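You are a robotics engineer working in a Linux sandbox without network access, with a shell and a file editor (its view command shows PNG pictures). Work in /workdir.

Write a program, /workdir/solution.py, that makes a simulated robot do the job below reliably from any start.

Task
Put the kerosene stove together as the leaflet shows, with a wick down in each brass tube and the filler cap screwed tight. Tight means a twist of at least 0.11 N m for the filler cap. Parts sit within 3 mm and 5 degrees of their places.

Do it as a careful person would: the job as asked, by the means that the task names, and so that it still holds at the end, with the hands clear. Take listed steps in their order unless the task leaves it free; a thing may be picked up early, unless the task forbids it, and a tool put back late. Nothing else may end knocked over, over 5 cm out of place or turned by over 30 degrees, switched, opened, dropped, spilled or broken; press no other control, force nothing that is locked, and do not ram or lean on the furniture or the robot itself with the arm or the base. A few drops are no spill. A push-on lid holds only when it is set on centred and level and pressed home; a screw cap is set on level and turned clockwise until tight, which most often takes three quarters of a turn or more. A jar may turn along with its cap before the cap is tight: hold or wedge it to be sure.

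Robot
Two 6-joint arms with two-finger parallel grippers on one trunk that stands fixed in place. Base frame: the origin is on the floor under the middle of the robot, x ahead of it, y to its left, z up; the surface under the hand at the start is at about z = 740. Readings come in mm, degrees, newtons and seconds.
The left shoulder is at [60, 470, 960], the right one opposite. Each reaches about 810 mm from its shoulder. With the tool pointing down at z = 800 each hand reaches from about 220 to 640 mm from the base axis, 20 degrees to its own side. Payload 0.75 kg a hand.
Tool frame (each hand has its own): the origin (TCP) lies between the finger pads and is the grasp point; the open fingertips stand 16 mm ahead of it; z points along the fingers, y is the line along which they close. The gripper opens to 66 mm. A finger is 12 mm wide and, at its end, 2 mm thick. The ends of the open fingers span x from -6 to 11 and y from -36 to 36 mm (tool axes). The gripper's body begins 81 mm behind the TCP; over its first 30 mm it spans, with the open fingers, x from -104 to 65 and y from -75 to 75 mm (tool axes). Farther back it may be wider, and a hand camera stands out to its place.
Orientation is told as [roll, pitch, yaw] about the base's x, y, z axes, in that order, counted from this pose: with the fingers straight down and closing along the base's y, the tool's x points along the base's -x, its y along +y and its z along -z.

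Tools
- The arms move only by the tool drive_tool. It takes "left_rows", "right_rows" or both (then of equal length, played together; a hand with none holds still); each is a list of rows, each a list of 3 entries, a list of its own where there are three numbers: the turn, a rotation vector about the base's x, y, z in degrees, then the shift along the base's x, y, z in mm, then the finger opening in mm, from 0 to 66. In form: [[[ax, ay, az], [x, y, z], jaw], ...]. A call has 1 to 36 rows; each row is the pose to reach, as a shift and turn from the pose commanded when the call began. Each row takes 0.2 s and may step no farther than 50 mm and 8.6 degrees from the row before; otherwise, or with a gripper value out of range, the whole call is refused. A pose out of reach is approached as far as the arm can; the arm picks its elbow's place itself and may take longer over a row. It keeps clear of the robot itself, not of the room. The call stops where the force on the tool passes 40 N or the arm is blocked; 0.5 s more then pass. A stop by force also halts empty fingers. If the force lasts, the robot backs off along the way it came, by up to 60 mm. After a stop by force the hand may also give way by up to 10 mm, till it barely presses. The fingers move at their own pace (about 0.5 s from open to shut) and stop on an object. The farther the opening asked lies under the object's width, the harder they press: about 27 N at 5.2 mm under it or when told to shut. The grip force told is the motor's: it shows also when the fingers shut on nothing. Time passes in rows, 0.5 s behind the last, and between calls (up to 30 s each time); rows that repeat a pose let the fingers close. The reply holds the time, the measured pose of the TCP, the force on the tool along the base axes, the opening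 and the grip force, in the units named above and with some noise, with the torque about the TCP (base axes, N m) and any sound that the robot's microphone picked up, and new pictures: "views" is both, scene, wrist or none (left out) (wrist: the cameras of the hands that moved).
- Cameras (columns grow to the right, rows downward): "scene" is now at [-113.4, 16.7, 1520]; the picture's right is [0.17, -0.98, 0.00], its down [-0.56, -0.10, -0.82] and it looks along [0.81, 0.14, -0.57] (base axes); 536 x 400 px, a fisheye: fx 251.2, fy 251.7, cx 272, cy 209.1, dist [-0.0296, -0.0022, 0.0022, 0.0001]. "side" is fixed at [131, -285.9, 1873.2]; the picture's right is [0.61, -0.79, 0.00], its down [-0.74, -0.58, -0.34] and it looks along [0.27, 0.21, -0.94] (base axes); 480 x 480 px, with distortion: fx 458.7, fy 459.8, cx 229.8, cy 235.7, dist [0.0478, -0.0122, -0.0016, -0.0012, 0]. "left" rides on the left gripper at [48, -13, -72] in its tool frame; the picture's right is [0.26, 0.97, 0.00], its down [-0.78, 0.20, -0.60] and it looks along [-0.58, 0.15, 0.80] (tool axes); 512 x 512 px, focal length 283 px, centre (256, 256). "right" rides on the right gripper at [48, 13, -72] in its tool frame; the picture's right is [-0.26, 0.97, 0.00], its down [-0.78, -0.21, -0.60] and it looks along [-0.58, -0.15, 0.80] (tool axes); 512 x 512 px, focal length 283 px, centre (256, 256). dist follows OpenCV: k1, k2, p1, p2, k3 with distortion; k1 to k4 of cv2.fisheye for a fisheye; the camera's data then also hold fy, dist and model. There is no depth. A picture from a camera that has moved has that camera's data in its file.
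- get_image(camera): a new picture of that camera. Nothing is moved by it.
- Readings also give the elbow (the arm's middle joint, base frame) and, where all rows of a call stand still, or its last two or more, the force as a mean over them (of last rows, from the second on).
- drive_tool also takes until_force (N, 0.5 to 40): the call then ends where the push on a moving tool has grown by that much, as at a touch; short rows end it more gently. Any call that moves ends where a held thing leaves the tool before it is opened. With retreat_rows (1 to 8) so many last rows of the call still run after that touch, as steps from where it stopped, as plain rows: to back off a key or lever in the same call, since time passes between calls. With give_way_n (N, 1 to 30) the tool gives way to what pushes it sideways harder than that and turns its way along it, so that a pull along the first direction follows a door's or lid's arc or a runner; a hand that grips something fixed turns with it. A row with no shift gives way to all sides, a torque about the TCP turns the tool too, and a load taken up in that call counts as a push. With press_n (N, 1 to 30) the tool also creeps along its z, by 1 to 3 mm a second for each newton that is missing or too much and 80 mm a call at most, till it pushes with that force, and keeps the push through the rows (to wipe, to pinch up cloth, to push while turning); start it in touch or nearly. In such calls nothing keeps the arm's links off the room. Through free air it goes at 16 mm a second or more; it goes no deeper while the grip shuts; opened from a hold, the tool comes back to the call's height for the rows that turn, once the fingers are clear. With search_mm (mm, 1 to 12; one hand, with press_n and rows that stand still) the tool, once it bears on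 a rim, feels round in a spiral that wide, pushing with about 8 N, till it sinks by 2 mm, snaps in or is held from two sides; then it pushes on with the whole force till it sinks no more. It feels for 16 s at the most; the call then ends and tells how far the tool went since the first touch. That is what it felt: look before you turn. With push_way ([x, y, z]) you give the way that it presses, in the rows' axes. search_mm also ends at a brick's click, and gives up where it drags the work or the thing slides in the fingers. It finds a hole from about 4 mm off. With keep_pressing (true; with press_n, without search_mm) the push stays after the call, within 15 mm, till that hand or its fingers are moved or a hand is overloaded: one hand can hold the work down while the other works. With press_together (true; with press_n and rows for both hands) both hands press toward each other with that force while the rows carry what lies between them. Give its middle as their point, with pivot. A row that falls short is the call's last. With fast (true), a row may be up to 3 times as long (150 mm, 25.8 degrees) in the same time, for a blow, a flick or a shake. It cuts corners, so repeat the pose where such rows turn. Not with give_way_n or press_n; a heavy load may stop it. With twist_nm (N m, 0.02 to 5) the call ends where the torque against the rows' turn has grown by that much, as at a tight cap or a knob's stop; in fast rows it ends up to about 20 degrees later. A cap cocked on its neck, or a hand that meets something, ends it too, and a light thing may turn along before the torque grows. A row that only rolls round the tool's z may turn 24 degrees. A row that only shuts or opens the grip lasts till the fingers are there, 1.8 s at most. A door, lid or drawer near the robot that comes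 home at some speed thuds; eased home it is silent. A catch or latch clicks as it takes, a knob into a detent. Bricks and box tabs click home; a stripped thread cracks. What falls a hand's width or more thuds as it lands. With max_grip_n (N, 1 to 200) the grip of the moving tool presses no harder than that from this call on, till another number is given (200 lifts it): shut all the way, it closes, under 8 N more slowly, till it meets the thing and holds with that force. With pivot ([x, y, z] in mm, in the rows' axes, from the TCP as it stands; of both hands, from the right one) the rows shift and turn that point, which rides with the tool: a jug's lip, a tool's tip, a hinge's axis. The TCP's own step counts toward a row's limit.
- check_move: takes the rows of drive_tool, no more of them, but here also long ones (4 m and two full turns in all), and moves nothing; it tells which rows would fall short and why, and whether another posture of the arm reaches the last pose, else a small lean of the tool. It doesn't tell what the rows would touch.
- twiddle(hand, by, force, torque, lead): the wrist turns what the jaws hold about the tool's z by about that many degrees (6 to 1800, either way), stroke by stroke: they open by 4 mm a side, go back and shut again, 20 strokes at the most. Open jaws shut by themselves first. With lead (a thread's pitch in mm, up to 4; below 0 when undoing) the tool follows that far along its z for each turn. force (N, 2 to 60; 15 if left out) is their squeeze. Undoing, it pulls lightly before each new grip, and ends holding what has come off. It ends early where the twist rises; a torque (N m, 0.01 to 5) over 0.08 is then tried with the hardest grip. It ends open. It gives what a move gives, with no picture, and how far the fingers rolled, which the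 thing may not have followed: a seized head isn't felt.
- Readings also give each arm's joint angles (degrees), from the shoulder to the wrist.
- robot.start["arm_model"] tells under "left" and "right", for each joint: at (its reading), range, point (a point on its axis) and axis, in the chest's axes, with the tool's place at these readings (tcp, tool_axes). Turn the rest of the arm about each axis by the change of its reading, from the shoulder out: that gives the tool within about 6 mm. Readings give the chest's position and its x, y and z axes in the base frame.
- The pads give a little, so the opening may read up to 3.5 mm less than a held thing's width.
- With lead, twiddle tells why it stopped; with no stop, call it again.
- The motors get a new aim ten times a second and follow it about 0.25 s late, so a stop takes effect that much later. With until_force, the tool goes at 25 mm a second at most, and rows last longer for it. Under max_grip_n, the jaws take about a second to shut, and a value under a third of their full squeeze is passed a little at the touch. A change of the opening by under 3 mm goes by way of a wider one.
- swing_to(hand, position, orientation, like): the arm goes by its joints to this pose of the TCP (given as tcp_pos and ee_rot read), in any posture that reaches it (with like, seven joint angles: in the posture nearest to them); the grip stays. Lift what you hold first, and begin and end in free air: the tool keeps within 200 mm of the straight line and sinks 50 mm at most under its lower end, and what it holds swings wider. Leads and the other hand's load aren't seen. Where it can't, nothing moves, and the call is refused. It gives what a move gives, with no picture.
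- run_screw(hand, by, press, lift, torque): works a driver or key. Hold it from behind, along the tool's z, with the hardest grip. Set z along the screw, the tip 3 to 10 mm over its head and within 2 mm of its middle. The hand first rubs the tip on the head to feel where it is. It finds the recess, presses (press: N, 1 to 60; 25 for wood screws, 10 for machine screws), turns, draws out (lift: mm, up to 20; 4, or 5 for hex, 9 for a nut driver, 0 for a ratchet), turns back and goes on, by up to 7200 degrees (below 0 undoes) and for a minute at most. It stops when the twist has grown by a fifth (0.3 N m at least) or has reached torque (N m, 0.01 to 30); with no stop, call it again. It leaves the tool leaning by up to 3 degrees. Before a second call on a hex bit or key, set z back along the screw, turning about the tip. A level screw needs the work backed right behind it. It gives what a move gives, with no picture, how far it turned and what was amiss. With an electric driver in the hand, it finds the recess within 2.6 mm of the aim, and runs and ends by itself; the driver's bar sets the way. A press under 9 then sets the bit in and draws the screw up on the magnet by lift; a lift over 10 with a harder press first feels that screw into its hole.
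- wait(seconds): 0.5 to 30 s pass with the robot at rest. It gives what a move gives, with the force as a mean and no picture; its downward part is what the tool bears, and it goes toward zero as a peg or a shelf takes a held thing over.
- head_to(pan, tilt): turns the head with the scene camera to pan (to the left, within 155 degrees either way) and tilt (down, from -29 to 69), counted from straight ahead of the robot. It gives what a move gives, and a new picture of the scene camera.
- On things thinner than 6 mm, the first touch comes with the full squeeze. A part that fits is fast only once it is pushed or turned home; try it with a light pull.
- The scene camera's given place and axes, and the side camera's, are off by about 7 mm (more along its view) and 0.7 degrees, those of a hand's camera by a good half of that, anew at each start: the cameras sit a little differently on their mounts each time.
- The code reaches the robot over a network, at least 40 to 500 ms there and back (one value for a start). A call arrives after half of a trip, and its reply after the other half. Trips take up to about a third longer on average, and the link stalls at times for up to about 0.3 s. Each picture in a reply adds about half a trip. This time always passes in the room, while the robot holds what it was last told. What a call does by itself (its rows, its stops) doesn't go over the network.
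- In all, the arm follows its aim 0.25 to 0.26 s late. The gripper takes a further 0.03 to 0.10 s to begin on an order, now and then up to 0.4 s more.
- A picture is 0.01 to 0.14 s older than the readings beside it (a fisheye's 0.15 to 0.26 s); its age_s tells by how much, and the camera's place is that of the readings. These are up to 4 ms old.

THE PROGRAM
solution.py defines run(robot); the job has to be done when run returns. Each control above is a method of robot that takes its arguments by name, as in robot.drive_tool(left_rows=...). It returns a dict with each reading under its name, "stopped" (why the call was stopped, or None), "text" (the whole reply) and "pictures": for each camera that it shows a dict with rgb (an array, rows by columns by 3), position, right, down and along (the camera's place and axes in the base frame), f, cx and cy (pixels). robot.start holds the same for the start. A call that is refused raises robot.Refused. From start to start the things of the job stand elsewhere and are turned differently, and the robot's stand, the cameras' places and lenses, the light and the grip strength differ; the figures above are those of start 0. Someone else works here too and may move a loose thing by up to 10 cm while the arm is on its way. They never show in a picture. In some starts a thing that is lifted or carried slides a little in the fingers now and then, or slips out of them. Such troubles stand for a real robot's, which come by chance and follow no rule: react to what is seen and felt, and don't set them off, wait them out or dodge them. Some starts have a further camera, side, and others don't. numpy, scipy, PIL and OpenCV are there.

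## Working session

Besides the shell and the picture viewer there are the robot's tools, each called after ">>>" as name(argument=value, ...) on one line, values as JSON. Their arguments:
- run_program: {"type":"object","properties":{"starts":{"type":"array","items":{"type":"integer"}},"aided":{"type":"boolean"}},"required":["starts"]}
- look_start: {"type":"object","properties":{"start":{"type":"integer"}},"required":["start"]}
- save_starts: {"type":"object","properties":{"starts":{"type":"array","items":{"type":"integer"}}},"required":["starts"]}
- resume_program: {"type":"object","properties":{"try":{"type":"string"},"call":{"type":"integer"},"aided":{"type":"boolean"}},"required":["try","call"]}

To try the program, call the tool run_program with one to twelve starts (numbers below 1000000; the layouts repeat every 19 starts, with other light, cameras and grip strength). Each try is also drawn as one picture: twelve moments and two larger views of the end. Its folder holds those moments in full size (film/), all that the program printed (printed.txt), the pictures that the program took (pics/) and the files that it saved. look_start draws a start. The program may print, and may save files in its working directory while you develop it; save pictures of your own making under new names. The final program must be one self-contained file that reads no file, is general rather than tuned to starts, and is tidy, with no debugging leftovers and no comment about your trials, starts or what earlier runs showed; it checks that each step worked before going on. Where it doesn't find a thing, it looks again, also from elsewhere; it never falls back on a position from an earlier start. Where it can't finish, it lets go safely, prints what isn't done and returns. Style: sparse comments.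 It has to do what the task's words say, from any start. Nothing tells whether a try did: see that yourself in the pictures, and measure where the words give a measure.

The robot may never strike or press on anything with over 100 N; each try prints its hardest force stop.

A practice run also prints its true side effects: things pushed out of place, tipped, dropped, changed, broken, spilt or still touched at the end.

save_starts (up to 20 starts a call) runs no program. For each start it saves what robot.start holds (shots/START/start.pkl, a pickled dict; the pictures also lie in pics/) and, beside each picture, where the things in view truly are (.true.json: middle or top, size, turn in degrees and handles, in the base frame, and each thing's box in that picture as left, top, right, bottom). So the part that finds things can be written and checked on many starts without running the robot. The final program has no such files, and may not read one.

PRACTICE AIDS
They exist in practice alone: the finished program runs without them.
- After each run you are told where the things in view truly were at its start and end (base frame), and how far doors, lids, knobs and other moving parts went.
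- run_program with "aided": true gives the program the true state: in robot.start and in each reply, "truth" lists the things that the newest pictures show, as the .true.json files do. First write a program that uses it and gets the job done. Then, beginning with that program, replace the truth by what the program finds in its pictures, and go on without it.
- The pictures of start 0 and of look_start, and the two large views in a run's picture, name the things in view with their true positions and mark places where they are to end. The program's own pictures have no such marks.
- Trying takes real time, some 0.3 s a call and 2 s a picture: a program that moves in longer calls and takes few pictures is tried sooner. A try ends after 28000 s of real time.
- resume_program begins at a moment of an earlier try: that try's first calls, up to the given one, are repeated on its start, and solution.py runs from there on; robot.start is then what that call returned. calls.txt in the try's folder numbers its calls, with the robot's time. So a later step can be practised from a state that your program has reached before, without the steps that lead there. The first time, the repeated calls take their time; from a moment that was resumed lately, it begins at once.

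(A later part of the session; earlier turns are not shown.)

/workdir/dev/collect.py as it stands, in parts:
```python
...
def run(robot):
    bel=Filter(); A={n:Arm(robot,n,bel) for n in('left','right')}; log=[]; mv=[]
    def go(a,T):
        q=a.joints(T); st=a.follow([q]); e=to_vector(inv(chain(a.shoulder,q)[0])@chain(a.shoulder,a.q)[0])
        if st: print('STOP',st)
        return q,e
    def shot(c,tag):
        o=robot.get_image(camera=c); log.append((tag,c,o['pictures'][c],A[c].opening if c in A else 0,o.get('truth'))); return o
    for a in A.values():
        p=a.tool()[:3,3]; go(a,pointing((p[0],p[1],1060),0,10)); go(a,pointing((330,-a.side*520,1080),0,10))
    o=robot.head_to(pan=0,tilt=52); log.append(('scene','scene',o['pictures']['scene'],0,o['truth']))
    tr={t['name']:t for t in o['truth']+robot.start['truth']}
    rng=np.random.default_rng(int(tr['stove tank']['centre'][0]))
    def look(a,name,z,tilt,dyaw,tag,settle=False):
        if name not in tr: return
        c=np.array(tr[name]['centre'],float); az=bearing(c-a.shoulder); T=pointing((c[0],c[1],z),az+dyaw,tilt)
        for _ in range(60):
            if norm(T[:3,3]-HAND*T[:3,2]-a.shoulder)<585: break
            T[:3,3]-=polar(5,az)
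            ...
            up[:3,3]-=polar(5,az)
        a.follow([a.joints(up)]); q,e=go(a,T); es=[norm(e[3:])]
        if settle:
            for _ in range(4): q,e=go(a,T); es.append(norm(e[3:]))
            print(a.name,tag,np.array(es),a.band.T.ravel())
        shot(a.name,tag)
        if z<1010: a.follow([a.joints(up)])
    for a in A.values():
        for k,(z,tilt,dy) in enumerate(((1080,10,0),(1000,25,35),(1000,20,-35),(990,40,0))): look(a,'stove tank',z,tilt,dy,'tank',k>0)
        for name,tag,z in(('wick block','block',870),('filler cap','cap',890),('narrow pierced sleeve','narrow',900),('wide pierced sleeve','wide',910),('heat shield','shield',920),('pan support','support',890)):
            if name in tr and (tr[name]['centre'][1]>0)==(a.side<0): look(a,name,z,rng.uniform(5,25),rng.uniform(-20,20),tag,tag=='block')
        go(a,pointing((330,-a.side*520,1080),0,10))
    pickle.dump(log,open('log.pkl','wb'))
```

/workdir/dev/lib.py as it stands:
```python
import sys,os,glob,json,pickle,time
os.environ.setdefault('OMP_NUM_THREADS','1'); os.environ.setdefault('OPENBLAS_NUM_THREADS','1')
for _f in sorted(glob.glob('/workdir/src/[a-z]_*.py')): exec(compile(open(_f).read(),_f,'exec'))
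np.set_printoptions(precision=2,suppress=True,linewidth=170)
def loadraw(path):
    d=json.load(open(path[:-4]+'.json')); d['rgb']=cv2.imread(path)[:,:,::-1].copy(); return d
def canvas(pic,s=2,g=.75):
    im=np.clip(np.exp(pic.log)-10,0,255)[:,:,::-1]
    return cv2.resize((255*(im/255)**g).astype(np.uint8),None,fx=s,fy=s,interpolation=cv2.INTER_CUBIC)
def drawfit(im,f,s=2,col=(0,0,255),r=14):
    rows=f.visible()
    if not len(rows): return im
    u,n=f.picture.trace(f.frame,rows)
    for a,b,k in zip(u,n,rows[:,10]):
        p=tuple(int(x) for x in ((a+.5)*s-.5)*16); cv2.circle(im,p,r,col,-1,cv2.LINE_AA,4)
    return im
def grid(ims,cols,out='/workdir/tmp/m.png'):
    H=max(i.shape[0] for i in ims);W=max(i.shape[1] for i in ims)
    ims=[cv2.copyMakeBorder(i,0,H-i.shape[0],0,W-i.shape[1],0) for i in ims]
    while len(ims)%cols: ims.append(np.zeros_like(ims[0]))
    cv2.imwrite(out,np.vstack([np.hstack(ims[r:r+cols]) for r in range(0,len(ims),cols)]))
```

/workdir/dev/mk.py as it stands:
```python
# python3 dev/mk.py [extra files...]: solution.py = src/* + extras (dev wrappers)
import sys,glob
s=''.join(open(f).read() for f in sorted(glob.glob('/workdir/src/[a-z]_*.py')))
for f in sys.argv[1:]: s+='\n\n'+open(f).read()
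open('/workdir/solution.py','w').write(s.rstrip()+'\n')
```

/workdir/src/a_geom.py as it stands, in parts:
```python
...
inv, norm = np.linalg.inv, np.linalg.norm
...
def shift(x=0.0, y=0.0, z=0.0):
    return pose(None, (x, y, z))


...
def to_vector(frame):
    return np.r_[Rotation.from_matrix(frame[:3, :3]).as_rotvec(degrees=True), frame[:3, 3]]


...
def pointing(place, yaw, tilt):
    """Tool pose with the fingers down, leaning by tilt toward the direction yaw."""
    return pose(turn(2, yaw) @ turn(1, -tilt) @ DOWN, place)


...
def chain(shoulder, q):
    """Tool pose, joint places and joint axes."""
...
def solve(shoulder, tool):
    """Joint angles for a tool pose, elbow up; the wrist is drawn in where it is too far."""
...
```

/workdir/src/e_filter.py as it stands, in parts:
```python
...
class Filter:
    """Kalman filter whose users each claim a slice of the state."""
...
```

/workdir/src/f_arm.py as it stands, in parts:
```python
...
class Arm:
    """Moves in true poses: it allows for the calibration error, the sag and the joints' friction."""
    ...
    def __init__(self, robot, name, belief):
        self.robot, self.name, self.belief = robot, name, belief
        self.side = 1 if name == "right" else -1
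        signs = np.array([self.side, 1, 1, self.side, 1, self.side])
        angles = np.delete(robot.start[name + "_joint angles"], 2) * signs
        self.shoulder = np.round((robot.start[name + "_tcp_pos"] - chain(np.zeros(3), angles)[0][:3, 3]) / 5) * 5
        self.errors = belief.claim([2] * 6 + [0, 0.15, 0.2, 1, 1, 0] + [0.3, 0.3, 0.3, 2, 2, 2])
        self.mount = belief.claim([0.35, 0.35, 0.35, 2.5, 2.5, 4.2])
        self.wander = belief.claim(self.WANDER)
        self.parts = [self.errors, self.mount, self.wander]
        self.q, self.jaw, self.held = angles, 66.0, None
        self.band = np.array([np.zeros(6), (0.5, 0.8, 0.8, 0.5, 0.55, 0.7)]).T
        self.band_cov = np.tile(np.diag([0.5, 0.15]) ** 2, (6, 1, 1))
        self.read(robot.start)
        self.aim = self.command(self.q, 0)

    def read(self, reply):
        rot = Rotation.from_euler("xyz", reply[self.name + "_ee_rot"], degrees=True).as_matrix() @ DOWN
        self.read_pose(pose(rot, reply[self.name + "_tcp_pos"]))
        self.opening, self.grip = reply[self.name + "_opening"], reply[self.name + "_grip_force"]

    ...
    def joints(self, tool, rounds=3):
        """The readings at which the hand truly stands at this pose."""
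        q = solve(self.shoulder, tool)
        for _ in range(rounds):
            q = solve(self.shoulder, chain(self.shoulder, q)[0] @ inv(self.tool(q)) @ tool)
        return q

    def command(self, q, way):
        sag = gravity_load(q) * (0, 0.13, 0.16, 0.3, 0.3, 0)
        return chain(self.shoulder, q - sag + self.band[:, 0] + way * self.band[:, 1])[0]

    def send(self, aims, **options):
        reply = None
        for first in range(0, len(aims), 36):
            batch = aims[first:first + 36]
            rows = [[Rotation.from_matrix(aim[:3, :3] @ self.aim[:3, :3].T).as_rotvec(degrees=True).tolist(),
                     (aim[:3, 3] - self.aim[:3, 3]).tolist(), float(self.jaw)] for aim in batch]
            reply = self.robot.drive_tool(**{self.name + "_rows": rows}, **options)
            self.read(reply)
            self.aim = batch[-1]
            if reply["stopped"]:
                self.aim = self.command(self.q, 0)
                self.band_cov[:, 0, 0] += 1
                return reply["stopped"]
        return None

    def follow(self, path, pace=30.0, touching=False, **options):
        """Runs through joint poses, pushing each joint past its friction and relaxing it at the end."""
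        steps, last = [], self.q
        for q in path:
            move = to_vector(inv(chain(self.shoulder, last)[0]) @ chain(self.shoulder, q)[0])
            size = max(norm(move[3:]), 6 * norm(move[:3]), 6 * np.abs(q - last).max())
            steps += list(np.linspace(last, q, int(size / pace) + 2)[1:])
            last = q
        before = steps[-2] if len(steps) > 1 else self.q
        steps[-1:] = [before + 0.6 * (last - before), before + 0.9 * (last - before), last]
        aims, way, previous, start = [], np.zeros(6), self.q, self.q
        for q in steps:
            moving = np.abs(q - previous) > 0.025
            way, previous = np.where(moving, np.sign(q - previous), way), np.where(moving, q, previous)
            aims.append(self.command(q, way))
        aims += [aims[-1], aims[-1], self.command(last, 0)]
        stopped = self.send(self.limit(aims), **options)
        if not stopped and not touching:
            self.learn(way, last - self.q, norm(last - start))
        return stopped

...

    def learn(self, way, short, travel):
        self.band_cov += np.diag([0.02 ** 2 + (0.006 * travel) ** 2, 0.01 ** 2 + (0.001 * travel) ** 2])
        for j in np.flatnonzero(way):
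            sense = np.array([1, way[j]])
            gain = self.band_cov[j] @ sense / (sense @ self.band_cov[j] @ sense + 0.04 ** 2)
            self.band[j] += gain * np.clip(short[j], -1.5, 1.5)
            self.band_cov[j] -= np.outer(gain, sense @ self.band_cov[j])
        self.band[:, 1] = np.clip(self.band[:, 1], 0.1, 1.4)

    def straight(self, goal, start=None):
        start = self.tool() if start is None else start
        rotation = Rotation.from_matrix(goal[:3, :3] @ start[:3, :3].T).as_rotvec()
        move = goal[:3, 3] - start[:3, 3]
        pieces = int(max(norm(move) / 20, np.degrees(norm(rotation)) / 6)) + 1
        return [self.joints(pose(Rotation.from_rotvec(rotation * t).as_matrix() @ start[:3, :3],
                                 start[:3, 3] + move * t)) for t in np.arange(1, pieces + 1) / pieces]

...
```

```bash
cd /workdir; python3 - <<'E'
import pickle,glob,numpy as np
np.set_printoptions(precision=2,suppress=True,linewidth=170)
L=pickle.load(open(sorted(glob.glob('/workdir/runs/*/log.pkl'))[-1],'rb')); S=np.array([1,1,-1,1,1,1.])
for i,(t,c,d,q,f,m) in enumerate(L):
    if t!='hold' or i%3==0: print(t[:9],round(c,1),'%.2f'%d[0],q*S)
E
```

```text
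ramp 10.2 0.00 [-0.01  0.48 -1.05 -0.29  0.18  0.04]
ramp 11.1 0.15 [-0.    0.61 -0.91 -0.32  0.19  0.34]
ramp 12.0 0.30 [ 0.09  0.68 -0.87  0.01  0.27  0.4 ]
ramp 12.9 0.45 [ 0.19  0.75 -0.78  0.08  0.32  0.46]
ramp 13.8 0.60 [ 0.25  0.92 -0.79  0.35  0.33  0.6 ]
ramp 14.8 0.75 [ 0.3   1.1  -0.61  0.91  0.64  0.41]
ramp 15.8 0.90 [ 0.55  1.16 -0.53  0.95  0.68  0.52]
ramp 16.9 1.05 [ 0.83  1.27 -0.43  0.86  0.73  0.93]
ramp 17.8 1.20 [ 0.88  1.5  -0.32  1.28  0.87  0.9 ]
ramp 18.7 1.35 [ 1.11  1.6  -0.17  1.29  0.9   1.1 ]
ramp 19.7 1.50 [1.17 2.16 0.69 1.17 1.82 1.5 ]
ramp 20.6 1.65 [1.48 2.18 0.8  1.24 1.81 1.66]
ramp 21.5 1.80 [1.45 2.22 0.81 1.67 1.82 1.56]
ramp 22.4 1.95 [1.74 2.26 0.81 1.65 1.65 1.73]
ramp 23.3 2.00 [1.76 2.65 1.15 1.65 2.25 1.87]
ramp 24.2 1.85 [1.77 2.61 1.14 1.85 1.79 1.83]
ramp 25.1 1.70 [1.77 2.63 1.15 1.93 1.83 1.59]
ramp 26.0 1.55 [1.76 2.6  1.08 1.74 1.62 1.5 ]
ramp 27.0 1.40 [1.53 2.59 1.02 1.68 1.67 1.32]
ramp 27.9 1.25 [1.52 2.61 1.03 1.44 1.69 1.36]
ramp 28.8 1.10 [1.28 2.58 0.95 1.44 1.45 0.84]
ramp 29.7 0.95 [1.22 2.61 1.   0.91 1.5  1.12]
ramp 30.6 0.80 [1.08 2.59 0.75 0.98 1.18 0.8 ]
ramp 31.5 0.65 [0.96 2.56 0.69 0.75 1.18 0.83]
ramp 32.5 0.50 [0.81 2.52 0.47 0.35 0.98 0.63]
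ramp 33.4 0.35 [0.56 2.47 0.28 0.26 0.69 0.52]
ramp 34.3 0.20 [0.31 2.4  0.18 0.39 0.49 0.38]
ramp 35.2 0.05 [ 0.29  2.28  0.06 -0.05  0.45  0.26]
ramp 36.1 -0.10 [-0.06  2.2   0.07  0.19  0.41 -0.2 ]
ramp 37.0 -0.25 [-0.04  1.83 -0.34 -0.08 -0.07 -0.3 ]
ramp 37.9 -0.40 [-0.31  1.73 -0.46 -0.02 -0.17 -0.59]
ramp 38.8 -0.55 [-0.29  1.72 -0.46 -0.57 -0.15 -0.51]
ramp 39.8 -0.70 [-0.36  1.45 -0.73 -0.91 -0.51 -0.55]
ramp 40.7 -0.85 [-0.59  1.31 -0.94 -0.93 -0.58 -0.48]
ramp 41.6 -1.00 [-0.72  1.09 -1.16 -0.96 -0.93 -0.76]
ramp 42.5 -1.15 [-0.98  1.06 -1.15 -0.91 -0.87 -1.12]
ramp 43.4 -1.30 [-1.07  0.94 -1.26 -1.36 -0.94 -1.2 ]
ramp 44.3 -1.45 [-1.26  0.81 -1.31 -1.41 -1.11 -1.51]
ramp 45.2 -1.60 [-1.45  0.6  -1.52 -1.38 -1.34 -1.79]
ramp 46.2 -1.75 [-1.46  0.39 -1.7  -2.03 -1.46 -1.57]
ramp 47.1 -1.90 [-1.65  0.27 -1.78 -2.05 -1.55 -1.64]
ramp 48.2 -2.00 [-1.72  0.11 -1.99 -2.13 -1.87 -1.83]
ramp 49.1 -1.85 [-1.73  0.07 -2.08 -2.07 -1.55 -1.9 ]
ramp 50.0 -1.70 [-1.75  0.07 -2.01 -1.77 -1.24 -1.92]
ramp 51.0 -1.55 [-1.77  0.06 -2.   -1.71 -1.09 -1.97]
ramp 51.9 -1.40 [-1.73  0.02 -2.04 -1.35 -1.26 -1.87]
ramp 52.8 -1.25 [-1.69  0.01 -2.06 -1.13 -1.29 -1.88]
ramp 53.7 -1.10 [-1.32  0.01 -2.01 -1.25 -1.27 -1.37]
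ramp 54.6 -0.95 [-1.2   0.05 -1.88 -1.25 -0.83 -1.07]
ramp 55.5 -0.80 [-1.03 -0.02 -1.98 -1.09 -1.03 -1.02]
ramp 56.4 -0.65 [-0.96  0.05 -1.48 -0.86 -0.27 -0.76]
ramp 57.3 -0.50 [-0.72  0.06 -1.42 -0.87 -0.21 -0.53]
ramp 58.2 -0.35 [-0.64  0.15 -1.37 -0.42 -0.07 -0.55]
ramp 59.2 -0.20 [-0.45  0.35 -1.16 -0.4  -0.05 -0.4 ]
ramp 60.1 -0.05 [-0.29  0.51 -1.12 -0.07  0.05 -0.19]
ramp 61.0 0.10 [-0.14  0.65 -0.8  -0.01  0.26 -0.15]
ramp 61.9 0.25 [-0.06  0.76 -0.93  0.25  0.23  0.01]
ramp 62.9 0.40 [ 0.06  0.77 -0.8   0.23  0.34  0.06]
ramp 63.8 0.55 [ 0.2   0.98 -0.7   0.59  0.36  0.05]
ramp 64.7 0.70 [ 0.47  0.98 -0.74  0.55  0.29  0.41]
ramp 65.6 0.85 [ 0.58  1.15 -0.66  0.87  0.43  0.4 ]
ramp 66.6 1.00 [0.75 1.57 0.02 0.89 1.34 0.88]
hold 68.4 1.00 [0.78 1.58 0.07 0.92 1.28 0.89]
hold 71.1 1.00 [0.78 1.62 0.23 0.9  1.41 0.92]
hold 73.8 1.00 [0.8  1.6  0.2  0.95 1.29 0.91]
hold 76.6 1.00 [0.81 1.66 0.3  0.93 1.34 0.93]
hold 79.3 1.00 [0.83 1.67 0.33 0.93 1.34 0.95]
hold2 83.0 1.00 [0.84 1.79 0.49 0.95 1.41 0.87]
hold2 86.8 1.00 [0.86 1.81 0.51 0.95 1.4  0.88]
hold2 90.5 1.00 [0.91 1.82 0.51 0.81 1.34 1.01]
hold2 94.2 1.00 [0.92 1.84 0.52 0.81 1.32 1.02]
hold2 98.0 1.00 [0.91 1.88 0.56 0.93 1.37 0.94]
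hold2 101.7 1.00 [0.95 1.93 0.63 0.91 1.38 0.98]
pulse0.3 103.4 1.00 [1.02 1.9  0.53 1.04 1.03 0.95]
pulse0.5 105.1 1.00 [1.19 2.   0.67 1.31 1.69 1.16]
pulse0.7 106.8 1.00 [1.33 2.01 0.51 0.94 1.4  1.21]
pulse0.9 108.5 1.00 [1.18 2.41 0.79 1.24 1.7  1.07]
pulse1.1 110.3 1.00 [1.05 2.6  0.91 1.39 1.37 0.74]
pulse1.3 112.0 1.00 [0.99 3.11 0.9  1.31 1.22 1.13]
pulse-0.3 113.7 1.00 [0.83 2.87 0.54 0.99 1.   0.78]
pulse-0.5 115.4 1.00 [0.73 2.56 0.24 0.9  0.78 0.73]
pulse-0.7 117.1 1.00 [ 0.68  2.1  -0.36  0.97  0.55  0.43]
pulse-0.9 118.8 1.00 [ 0.67  2.08 -0.19  0.71  0.98  0.53]
pulse-1.1 120.6 1.00 [0.78 2.06 0.04 0.78 0.71 0.61]
pulse-1.3 122.3 1.00 [0.74 1.95 0.05 0.82 1.4  0.69]
pulse-1.3 124.1 1.00 [0.76 1.78 0.3  0.7  1.36 0.64]
pulse1.3 125.9 1.00 [1.21 2.83 1.18 0.91 1.44 1.37]
pulse1.3 127.7 1.00 [1.09 2.95 1.15 1.14 1.59 1.02]
```

```bash
cd /workdir; cat > tmp/t2.py <<'E'
exec(open('/workdir/dev/lib.py').read())
L=pickle.load(open('/workdir/runs/009_start1/log.pkl','rb')); S=np.array([1,1,-1,1,1,1.]); sh=np.array([60,-470,960.]); q0=solve(sh,pointing((620,-650,920),0,25)); print(q0)
for i,(t,c,d,q,f,m) in enumerate(L[:66]):
    T,P,A=chain(sh,q0+q); tau=np.array([a@(np.cross((T[:3,3]-p)/1000,f)+m) for p,a in zip(P,A)]); C=chain(sh,q0+d)[0]
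    if i<32 or i>56: print(t[:4],'%5.2f'%d[0],(d-q)*S,tau*S,T[:3,3]-C[:3,3],Rotation.from_matrix(T[:3,:3]@C[:3,:3].T).as_rotvec(degrees=True))
E
python3 tmp/t2.py
```

```text
[-20.73  34.16  70.08  10.84  52.7  -25.55]
ramp  0.00 [ 0.01 -0.48  1.05  0.29 -0.18 -0.04] [ 0.21  0.71 -1.65 -0.09  1.01 -0.04] [ -5.7   1.3 -12. ] [0.37 1.7  0.06]
ramp  0.15 [ 0.15 -0.46  1.06  0.47 -0.04 -0.19] [-0.52  0.42 -1.44 -0.21  0.9  -0.03] [ -5.93  -0.77 -11.71] [ 0.2   1.61 -0.2 ]
ramp  0.30 [ 0.21 -0.38  1.17  0.29  0.03 -0.1 ] [-0.26  0.58 -1.2  -0.19  0.7  -0.06] [ -6.15  -0.84 -11.52] [ 0.31  1.53 -0.23]
ramp  0.45 [ 0.26 -0.3   1.23  0.37  0.13 -0.01] [-0.04  0.19 -1.29 -0.14  0.91 -0.05] [ -6.26  -1.62 -10.92] [ 0.15  1.44 -0.2 ]
ramp  0.60 [ 0.35 -0.32  1.39  0.25  0.27  0.  ] [-0.04  0.34 -1.22 -0.11  0.81 -0.03] [ -6.77  -2.21 -11.93] [ 0.26  1.45 -0.34]
ramp  0.75 [ 0.45 -0.35  1.36 -0.16  0.11  0.34] [-0.14  0.49 -1.45 -0.12  0.92  0.03] [ -6.97  -1.89 -12.05] [ 0.56  1.45 -0.2 ]
ramp  0.90 [ 0.35 -0.26  1.43 -0.05  0.22  0.38] [-0.29  0.23 -1.   -0.18  0.7  -0.05] [ -6.66  -1.28 -11.46] [ 0.39  1.36 -0.06]
ramp  1.05 [ 0.22 -0.22  1.48  0.19  0.32  0.12] [-0.23  0.26 -1.28 -0.15  0.88 -0.02] [ -6.45  -0.78 -11.37] [ 0.23  1.37 -0.12]
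ramp  1.20 [ 0.32 -0.3   1.52 -0.08  0.33  0.3 ] [ 0.58 -0.52 -0.51  0.12  0.63 -0.02] [ -6.63  -0.98 -12.19] [ 0.44  1.37 -0.13]
ramp  1.35 [ 0.24 -0.25  1.52  0.06  0.45  0.25] [-0.22  0.16 -0.85 -0.12  0.61 -0.01] [ -6.2   -0.78 -11.7 ] [ 0.27  1.28 -0.09]
ramp  1.50 [ 0.33 -0.66  0.81  0.33 -0.32  0.  ] [-0.2   0.78 -1.77 -0.2   1.07 -0.  ] [ -6.26  -2.19 -12.42] [ 0.31  1.78 -0.18]
ramp  1.65 [ 0.17 -0.53  0.85  0.41 -0.16 -0.01] [ 0.68  0.04 -0.73  0.1   0.6  -0.01] [ -5.52  -1.1  -11.24] [ 0.14  1.58 -0.04]
ramp  1.80 [ 0.35 -0.42  0.99  0.13 -0.02  0.24] [-0.48  0.2  -0.87 -0.19  0.55  0.01] [ -5.77  -2.11 -10.66] [ 0.26  1.38 -0.09]
ramp  1.95 [ 0.21 -0.31  1.14  0.3   0.3   0.22] [ 0.    0.14 -0.59 -0.08  0.42 -0.05] [ -5.21  -1.53 -10.18] [-0.    1.18  0.01]
ramp  2.00 [ 0.24 -0.65  0.85  0.35 -0.25  0.13] [ 0.05  0.39 -1.3  -0.15  0.87 -0.04] [ -6.02  -1.47 -12.45] [0.21 1.74 0.02]
ramp  1.85 [ 0.08 -0.76  0.71 -0.    0.06  0.02] [ 0.09 -0.37  0.5   0.06 -0.22  0.01] [ -3.78   0.45 -12.23] [ 0.45  1.34 -0.07]
ramp  1.70 [-0.07 -0.93  0.55 -0.23 -0.13  0.11] [-0.1  -0.22  0.33  0.05 -0.19  0.06] [ -3.14   2.56 -13.01] [0.7  1.44 0.13]
ramp  1.55 [-0.21 -1.05  0.47 -0.19 -0.07  0.05] [ 0.02 -0.42  0.75  0.12 -0.43  0.04] [ -2.38   3.68 -13.69] [0.67 1.44 0.22]
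ramp  1.40 [-0.13 -1.19  0.38 -0.28 -0.27  0.08] [-0.46  0.28 -0.2  -0.09  0.01  0.06] [ -2.82   3.28 -14.78] [0.84 1.63 0.18]
ramp  1.25 [-0.27 -1.36  0.22 -0.19 -0.44 -0.11] [ 0.53  0.69 -0.12  0.14 -0.17  0.04] [ -2.45   4.59 -15.76] [0.91 1.83 0.21]
ramp  1.10 [-0.18 -1.48  0.15 -0.34 -0.35  0.26] [-0.18 -0.28  1.15  0.02 -0.78  0.  ] [ -2.08   3.79 -16.34] [0.88 1.73 0.39]
ramp  0.95 [-0.27 -1.66 -0.05  0.04 -0.55 -0.17] [ 0.23 -0.14  0.76  0.13 -0.53 -0.02] [ -2.09   3.79 -17.33] [0.77 2.03 0.24]
ramp  0.80 [-0.28 -1.79  0.05 -0.18 -0.38 -0.  ] [-0.09 -0.48  1.14  0.07 -0.69  0.02] [ -1.9    4.38 -19.02] [0.93 2.02 0.3 ]
ramp  0.65 [-0.31 -1.91 -0.04 -0.1  -0.53 -0.18] [-0.5  -0.02  0.85 -0.05 -0.65  0.01] [ -2.01   4.67 -19.9 ] [1.01 2.21 0.22]
ramp  0.50 [-0.31 -2.02  0.03  0.15 -0.48 -0.13] [-0.68 -0.08  1.37 -0.01 -1.03  0.07] [ -2.5    4.05 -21.49] [0.8  2.41 0.32]
ramp  0.35 [-0.21 -2.12  0.07  0.09 -0.34 -0.17] [ 0.01  0.07  1.53  0.08 -1.18  0.01] [ -2.59   3.13 -22.58] [0.88 2.39 0.14]
ramp  0.20 [-0.11 -2.2   0.02 -0.19 -0.29 -0.18] [ 0.07 -0.01  1.02  0.06 -0.79 -0.02] [ -2.27   2.71 -22.88] [ 1.13  2.28 -0.05]
ramp  0.05 [-0.24 -2.23 -0.01  0.1  -0.4  -0.21] [ 0.31  0.17  1.17  0.17 -0.92  0.02] [ -2.34   3.38 -23.27] [0.93 2.47 0.14]
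ramp -0.10 [-0.04 -2.3  -0.17 -0.29 -0.51  0.1 ] [-0.23  0.38  0.78 -0.01 -0.78  0.03] [ -2.21   2.34 -22.96] [1.18 2.35 0.14]
ramp -0.25 [-0.21 -2.08  0.09 -0.17 -0.18  0.05] [-0.21 -0.5   1.67  0.13 -1.1   0.07] [ -1.77   3.51 -22.06] [0.98 2.14 0.24]
ramp -0.40 [-0.09 -2.13  0.06 -0.38 -0.23  0.19] [ 0.16 -0.42  1.76  0.17 -1.17  0.  ] [ -1.92   2.97 -22.25] [1.15 2.12 0.2 ]
ramp -0.55 [-0.26 -2.27 -0.09  0.02 -0.4  -0.04] [ 0.31  0.45  0.56  0.17 -0.6   0.03] [ -1.77   3.62 -23.15] [0.94 2.4  0.3 ]
ramp  0.40 [ 0.34 -0.37  1.2   0.17  0.06  0.34] [ 0.17  0.01 -1.01 -0.07  0.79 -0.05] [ -6.43  -1.8  -11.45] [0.23 1.47 0.  ]
ramp  0.55 [ 0.35 -0.43  1.25 -0.04  0.19  0.5 ] [-0.04  0.51 -1.32 -0.15  0.78 -0.06] [ -6.14  -1.48 -12.06] [0.34 1.38 0.06]
ramp  0.70 [ 0.23 -0.28  1.44  0.15  0.41  0.29] [-0.36 -0.05 -0.71 -0.17  0.56 -0.04] [ -6.04  -0.86 -11.58] [0.18 1.29 0.  ]
ramp  0.85 [ 0.27 -0.3   1.51 -0.02  0.42  0.45] [-0.14  0.17 -1.19 -0.18  0.83 -0.05] [ -6.23  -0.75 -12.09] [0.29 1.3  0.06]
ramp  1.00 [ 0.25 -0.57  0.98  0.11 -0.34  0.12] [-0.74  0.63 -1.7  -0.36  1.04 -0.05] [ -6.52  -0.55 -12.5 ] [ 0.5   1.8  -0.04]
hold  1.00 [ 0.22 -0.6   0.88  0.14 -0.4   0.07] [-0.11  0.67 -1.54 -0.15  0.94 -0.03] [ -6.22  -0.35 -12.3 ] [ 0.5   1.8  -0.04]
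hold  1.00 [ 0.22 -0.58  0.93  0.08 -0.28  0.11] [-0.09  0.61 -1.48 -0.16  0.92 -0.04] [ -6.02  -0.35 -12.2 ] [ 0.5   1.7  -0.04]
hold  1.00 [ 0.23 -0.57  0.89  0.08 -0.34  0.11] [ 0.22  0.86 -1.64 -0.08  0.98 -0.03] [ -6.02  -0.45 -11.9 ] [ 0.5   1.7  -0.04]
hold  1.00 [ 0.22 -0.6   0.81  0.09 -0.38  0.09] [ 0.13  0.23 -1.15 -0.02  0.81 -0.03] [ -5.82  -0.45 -11.8 ] [ 0.5   1.7  -0.04]
```

```bash
cd /workdir; python3 - <<'E'
import re
s=open('src/f_arm.py').read()
s=s.replace('''        self.band = np.array([np.zeros(6), (0.5, 0.8, 0.8, 0.5, 0.55, 0.7)]).T
        self.band_cov = np.tile(np.diag([0.5, 0.15]) ** 2, (6, 1, 1))
''','''        self.band = np.r_[np.zeros(6), 0.35, 0.75, 0.55, 0.25, 0.35, 0.35]
        self.band_cov = np.diag([0.5] * 6 + [0.15] * 6) ** 2
        self.relax = 0
''')
s=s.replace("q - sag + self.band[:, 0] + way * self.band[:, 1]","q - sag + self.band[:6] + way * self.band[6:]")
s=s.replace("self.band_cov[:, 0, 0] += 1","self.band_cov[:6, :6] += np.eye(6)")
s=s.replace("self.command(last, 0)]","self.command(last, way * self.relax)]")
a=s.index("    def learn("); b=s.index("    def straight(")
s=s[:a]+'''    def learn(self, way, short, travel):
        """Updates the middle and the width of each joint's dead band from what a move fell short by."""
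        self.band_cov += np.diag([0.015 ** 2 + (0.004 * travel) ** 2] * 6 + [0.005 ** 2 + (0.0007 * travel) ** 2] * 6)
        tool, places, axes = chain(self.shoulder, self.q)
        to_joints = inv(np.c_[axes, np.radians(np.cross(axes, tool[:3, 3] - places))].T)
        noise = to_joints @ np.diag([0.25] * 3 + [0.6] * 3) ** 2 @ to_joints.T
        moved = way != 0
        sense = np.c_[np.eye(6), np.diag(way)][moved]
        gain = self.band_cov @ sense.T @ inv(sense @ self.band_cov @ sense.T + noise[moved][:, moved])
        self.band += gain @ np.clip(short[moved], -2, 2)
        self.band_cov -= gain @ sense @ self.band_cov
        self.band[6:] = np.clip(self.band[6:], 0.05, 1.4)

'''+s[b:]
open('src/f_arm.py','w').write(s)
E
cat > dev/hyst.py <<'E'
import pickle
np.set_printoptions(precision=2,suppress=True,linewidth=170)
def run(robot):
    bel=Filter(); a=Arm(robot,'right',bel); log=[]; rng=np.random.default_rng(0)
    p=a.tool()[:3,3]; a.follow([a.joints(pointing((p[0],p[1],1060),0,10))]); a.follow([a.joints(pointing((560,-650,1000),0,25))])
    a.follow([a.joints(pointing((680,-650,920),0,25))])
    for relax in (0,0.5,1,0):
        a.relax=relax; E=[]
        for i in range(20):
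            T=a.tool(); d=rng.normal(size=3)*(1 if i%4 else 5); G=shift(*d)@T; q0=a.q; path=a.straight(G); a.follow(path,10); e=a.tool()[:3,3]-G[:3,3]; E.append(e)
            log.append((relax,q0,path[-1],a.q,a.band.copy(),d,e,to_vector(inv(G)@a.tool())))
        E=np.array(E); T=a.tool(); a.read(robot.wait(seconds=4)); print(relax,'rms',np.sqrt((E[4:]**2).mean(0)),'max',np.abs(E[4:]).max(0),'creep',a.tool()[:3,3]-T[:3,3],a.band)
    pickle.dump(log,open('log.pkl','wb'))
E
python3 dev/mk.py dev/hyst.py
```

```text
(no output)
```

>>> run_program(starts=[0,1])

```text
start 0: the program ran to its end; ended at 181 s after 87 calls; force stops 0; side effects: none; picture: runs/010_start0/film.png
truly, at the start (base frame, mm): stove tank middle [490.0, -139.0, 841.0], turned -84.0 degrees; stove wick middle [290.0, 169.0, 774.0], turned -100.0 degrees; stove wick middle [283.0, 134.0, 774.0], turned -100.0 degrees; stove wick middle [277.0, 98.0, 774.0], turned -100.0 degrees; stove wick middle [329.0, 162.0, 774.0], turned -100.0 degrees; stove wick middle [322.0, 127.0, 774.0], turned -100.0 degrees; stove wick middle [316.0, 91.0, 774.0], turned -100.0 degrees; narrow pierced sleeve middle [306.0, -282.0, 776.0], turned 105.0 degrees; wide pierced sleeve middle [571.0, 276.0, 778.0], turned 58.0 degrees; heat shield middle [520.0, 105.0, 786.0], turned -96.0 degrees; pan support middle [483.0, -401.0, 751.0], turned 66.0 degrees; filler cap middle [338.0, 27.0, 748.0], turned 170.0 degrees; wick block middle [303.0, 130.0, 753.0], turned -100.0 degrees; tube cap middle [344.0, 436.0, 755.0], turned -90.0 degrees; steaming tube middle [455.0, 510.0, 802.0], turned -90.0 degrees; steaming tube middle [560.0, 480.0, 802.0], turned -90.0 degrees
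truly, at the end (base frame, mm): stove tank middle [490.0, -139.0, 841.0], turned -84.0 degrees; stove wick middle [290.0, 169.0, 774.0], turned -100.0 degrees; stove wick middle [283.0, 134.0, 774.0], turned -100.0 degrees; stove wick middle [277.0, 98.0, 774.0], turned -100.0 degrees; stove wick middle [329.0, 162.0, 774.0], turned -100.0 degrees; stove wick middle [322.0, 127.0, 774.0], turned -100.0 degrees; stove wick middle [316.0, 91.0, 774.0], turned -100.0 degrees; narrow pierced sleeve middle [306.0, -282.0, 776.0], turned 105.0 degrees; wide pierced sleeve middle [571.0, 276.0, 778.0], turned 58.0 degrees; heat shield middle [520.0, 105.0, 786.0], turned -96.0 degrees; pan support middle [483.0, -401.0, 751.0], turned 66.0 degrees; filler cap middle [338.0, 27.0, 748.0], turned 170.0 degrees; wick block middle [303.0, 130.0, 753.0], turned -100.0 degrees; tube cap middle [344.0, 436.0, 755.0], turned -90.0 degrees; steaming tube middle [455.0, 510.0, 802.0], turned -90.0 degrees; steaming tube middle [560.0, 480.0, 802.0], turned -90.0 degrees
0 rms [0.69 0.66 1.18] max [1.67 1.25 1.95] creep [ 0.2 -0.1  0.5] [ 0.01 -0.14 -0.17  0.11  0.03 -0.02  0.3   0.93  0.36  0.09  0.15  0.23]
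0.5 rms [0.72 0.67 1.11] max [1.52 1.53 2.81] creep [0.4 0.3 0.3] [ 0.05 -0.1  -0.25  0.14  0.08 -0.01  0.35  0.87  0.22  0.09  0.05  0.24]
1 rms [0.54 0.53 1.41] max [1.33 1.01 2.18] creep [ 0.3 -0.4  0.3] [ 0.03 -0.13 -0.23  0.12  0.09 -0.02  0.33  0.76  0.22  0.08  0.05  0.24]
0 rms [0.84 0.64 1.32] max [1.17 1.15 2.54] creep [0.2 0.1 0.5] [ 0.02 -0.15 -0.28  0.13  0.14  0.01  0.32  0.84  0.16  0.07  0.05  0.22]

start 1: the program ran to its end; ended at 190 s after 87 calls; force stops 0; side effects: none; picture: runs/010_start1/film.png
truly, at the start (base frame, mm): stove tank middle [487.0, -101.0, 841.0], turned -180.0 degrees; stove wick middle [339.0, 184.0, 774.0], turned -106.0 degrees; stove wick middle [329.0, 149.0, 774.0], turned -106.0 degrees; stove wick middle [319.0, 114.0, 774.0], turned -106.0 degrees; stove wick middle [377.0, 173.0, 774.0], turned -106.0 degrees; stove wick middle [368.0, 138.0, 774.0], turned -106.0 degrees; stove wick middle [358.0, 103.0, 774.0], turned -106.0 degrees; narrow pierced sleeve middle [311.0, -153.0, 776.0], turned -46.0 degrees; wide pierced sleeve middle [521.0, 338.0, 778.0], turned 85.0 degrees; heat shield middle [510.0, 125.0, 786.0], turned 96.0 degrees; pan support middle [487.0, -346.0, 751.0], turned 89.0 degrees; filler cap middle [342.0, 40.0, 748.0], turned 180.0 degrees; wick block middle [348.0, 144.0, 753.0], turned -106.0 degrees; leaflet middle [719.0, -78.0, 873.0], turned -90.0 degrees
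truly, at the end (base frame, mm): stove tank middle [487.0, -101.0, 841.0], turned -180.0 degrees; stove wick middle [339.0, 184.0, 774.0], turned -106.0 degrees; stove wick middle [329.0, 149.0, 774.0], turned -106.0 degrees; stove wick middle [319.0, 114.0, 774.0], turned -106.0 degrees; stove wick middle [377.0, 173.0, 774.0], turned -106.0 degrees; stove wick middle [368.0, 138.0, 774.0], turned -106.0 degrees; stove wick middle [358.0, 103.0, 774.0], turned -106.0 degrees; narrow pierced sleeve middle [311.0, -153.0, 776.0], turned -46.0 degrees; wide pierced sleeve middle [521.0, 338.0, 778.0], turned 85.0 degrees; heat shield middle [510.0, 125.0, 786.0], turned 96.0 degrees; pan support middle [487.0, -346.0, 751.0], turned 89.0 degrees; filler cap middle [342.0, 40.0, 748.0], turned 180.0 degrees; wick block middle [348.0, 144.0, 753.0], turned -106.0 degrees
0 rms [0.57 1.04 1.7 ] max [1.37 2.19 4.21] creep [-0.3  0.  -0.1] [ 0.03 -0.21 -0.31  0.12  0.18  0.07  0.27  0.87  0.42  0.2   0.13  0.18]
0.5 rms [0.78 0.59 1.08] max [1.55 1.09 2.31] creep [0.4 0.  0.4] [ 0.03 -0.12 -0.25  0.13  0.18  0.08  0.27  0.81  0.28  0.12  0.05  0.13]
1 rms [0.3  0.57 0.85] max [0.59 1.69 2.37] creep [ 0.3 -0.5  0.3] [ 0.01 -0.14 -0.21  0.18  0.14  0.07  0.29  0.77  0.29  0.09  0.05  0.13]
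0 rms [0.85 0.74 2.17] max [2.44 1.35 5.52] creep [0.2 0.  0.7] [ 0.   -0.   -0.25  0.14  0.03  0.04  0.26  0.8   0.09  0.1   0.06  0.13]
```

```bash
cd /workdir; python3 - <<'E'
import pickle,glob,numpy as np
np.set_printoptions(precision=2,suppress=True,linewidth=170)
L=pickle.load(open(sorted(glob.glob('/workdir/runs/*start0/log.pkl'))[-1],'rb'))
for r,q0,qg,q,b,d,e,v in L[60:]: print(qg-q0,q-qg,e,v[:3])
E
```

```text
[-0.56  0.1  -0.77  0.21  0.74 -0.52] [-0.03 -0.12  0.25  0.15 -0.3  -0.21] [0.12 0.01 0.13] [-0.04 -0.2  -0.09]
[-0.05 -0.03 -0.05  0.02  0.08 -0.04] [-0.09 -0.04  0.14 -0.04 -0.33 -0.16] [ 0.2  -1.26 -0.02] [ 0.16 -0.2  -0.09]
[ 0.12 -0.26  0.4  -0.05 -0.16  0.12] [-0.01  0.13  0.25  0.06 -0.25  0.  ] [-0.12  0.01 -2.65] [-0.06  0.1   0.09]
[-0.21  0.08  0.11  0.12 -0.16 -0.27] [ 0.01  0.11  0.08  0.19 -0.02 -0.11] [-0.03  0.74 -1.59] [-0.2  0.1 -0. ]
[ 0.15  1.53 -2.53 -0.16  0.97  0.34] [ 0.07 -0.43  0.38  0.05 -0.04 -0.05] [-0.73  1.15  2.32] [-0.04 -0.1  -0.09]
[-0.07  0.59 -0.97  0.    0.39 -0.02] [ 0.06 -0.29  0.46 -0.06 -0.19  0.15] [-0.74  0.68  0.39] [0.04 0.   0.09]
[ 0.04 -0.17  0.44  0.   -0.27  0.  ] [ 0.13  0.21  0.13  0.01 -0.45  0.07] [ 1.17  1.01 -2.54] [-0.  -0.1  0. ]
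[-0.18 -0.04 -0.06  0.08  0.13 -0.19] [-0.05  0.06  0.24  0.01 -0.62  0.  ] [ 0.81 -0.99 -1.33] [ 0.14 -0.3   0.09]
[-0.1   1.34 -2.63 -0.06  1.29  0.1 ] [-0.02 -0.48  0.59  0.06 -0.2  -0.06] [-1.13  0.28  1.68] [ 0.  -0.1  0. ]
[-0.09 -0.35  0.39  0.05 -0.02 -0.11] [ 0.06 -0.1   0.23  0.04 -0.44 -0.07] [0.79 0.47 0.22] [ 0.05 -0.3  -0.09]
[ 0.23 -0.16  0.44 -0.09 -0.31  0.22] [-0.03 -0.25  0.28 -0.15 -0.09 -0.05] [-0.84 -0.61  0.89] [ 0.15 -0.   -0.09]
[-0.    0.17 -0.42 -0.02  0.25  0.04] [-0.01 -0.03 -0.1   0.17  0.29 -0.08] [-0.38  0.6   0.63] [-0.2  0.1 -0. ]
[-0.28  0.35  0.2   0.18 -0.49 -0.41] [-0.04 -0.1  -0.07  0.02  0.4  -0.21] [-0.96  0.01  1.04] [-0.09  0.2  -0.18]
[ 0.09  0.93 -1.32 -0.08  0.38  0.17] [ 0.04  0.13 -0.34 -0.01  0.43  0.07] [-0.07  0.58  0.22] [-0.1  0.2 -0. ]
[ 0.05 -0.24  0.54  0.   -0.31  0.  ] [ 0.04  0.14 -0.13 -0.26 -0.31  0.17] [ 1.15 -0.78 -0.4 ] [ 0.3 -0.2  0. ]
[ 0.14  0.3  -0.53 -0.09  0.21  0.2 ] [-0.13 -0.13  0.2   0.18 -0.02 -0.21] [-0.76 -0.7   0.15] [-0.1 -0.  -0. ]
[-0.57 -0.12  0.89  0.35 -0.68 -0.78] [ 0.02  0.15 -0.03 -0.08 -0.37 -0.04] [ 1.06 -0.48 -1.  ] [ 0.15 -0.2  -0.09]
[ 0.07 -0.57  0.75 -0.02 -0.19  0.05] [ 0.02  0.35 -0.21  0.01 -0.14  0.17] [ 0.97 -0.1  -2.29] [-0.01  0.    0.18]
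[-0.16 -0.19  0.69  0.12 -0.47 -0.27] [ 0.04  0.   -0.25 -0.17  0.09  0.07] [ 0.56 -0.22  1.47] [ 0.15 -0.1  -0.09]
[-0.34  0.06  0.11  0.19 -0.12 -0.42] [-0.04 -0.02 -0.09  0.02  0.23 -0.12] [-0.44 -0.19  0.54] [-0.05  0.1  -0.09]
```

```bash
cd /workdir; python3 - <<'E'
s=open('src/f_arm.py').read()
s=s.replace("0.35, 0.75, 0.55, 0.25, 0.35, 0.35]","0.3, 0.85, 0.5, 0.15, 0.2, 0.2]")
s=s.replace("np.diag([0.5] * 6 + [0.15] * 6) ** 2\n        self.relax = 0\n","np.diag([0.5] * 6 + [0.1, 0.15, 0.1, 0.05, 0.05, 0.05]) ** 2\n")
s=s.replace("[0.005 ** 2 + (0.0007 * travel) ** 2] * 6","[0.002 ** 2 + (0.0002 * travel) ** 2] * 6")
s=s.replace("aims += [aims[-1], aims[-1], self.command(last, way * self.relax)]","aims += [aims[-1], self.command(last, 0.75 * way)]")
open('src/f_arm.py','w').write(s)
s=open('dev/collect.py').read()
s=s.replace("'tank',k>0)","'tank')").replace(",tag,tag=='block')",",tag)").replace("o=robot.head_to(pan=0,tilt=52)","o=robot.head_to(pan=0,tilt=48)")
s=s.replace("        go(a,pointing((330,-a.side*520,1080),0,10))\n    pickle","        go(a,pointing((330,-a.side*200,1080),0,0)); shot(a.name,'over'); go(a,pointing((330,-a.side*520,1080),0,10))\n    pickle")
open('dev/collect.py','w').write(s)
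E
python3 dev/mk.py dev/collect.py
```

```text
(no output)
```

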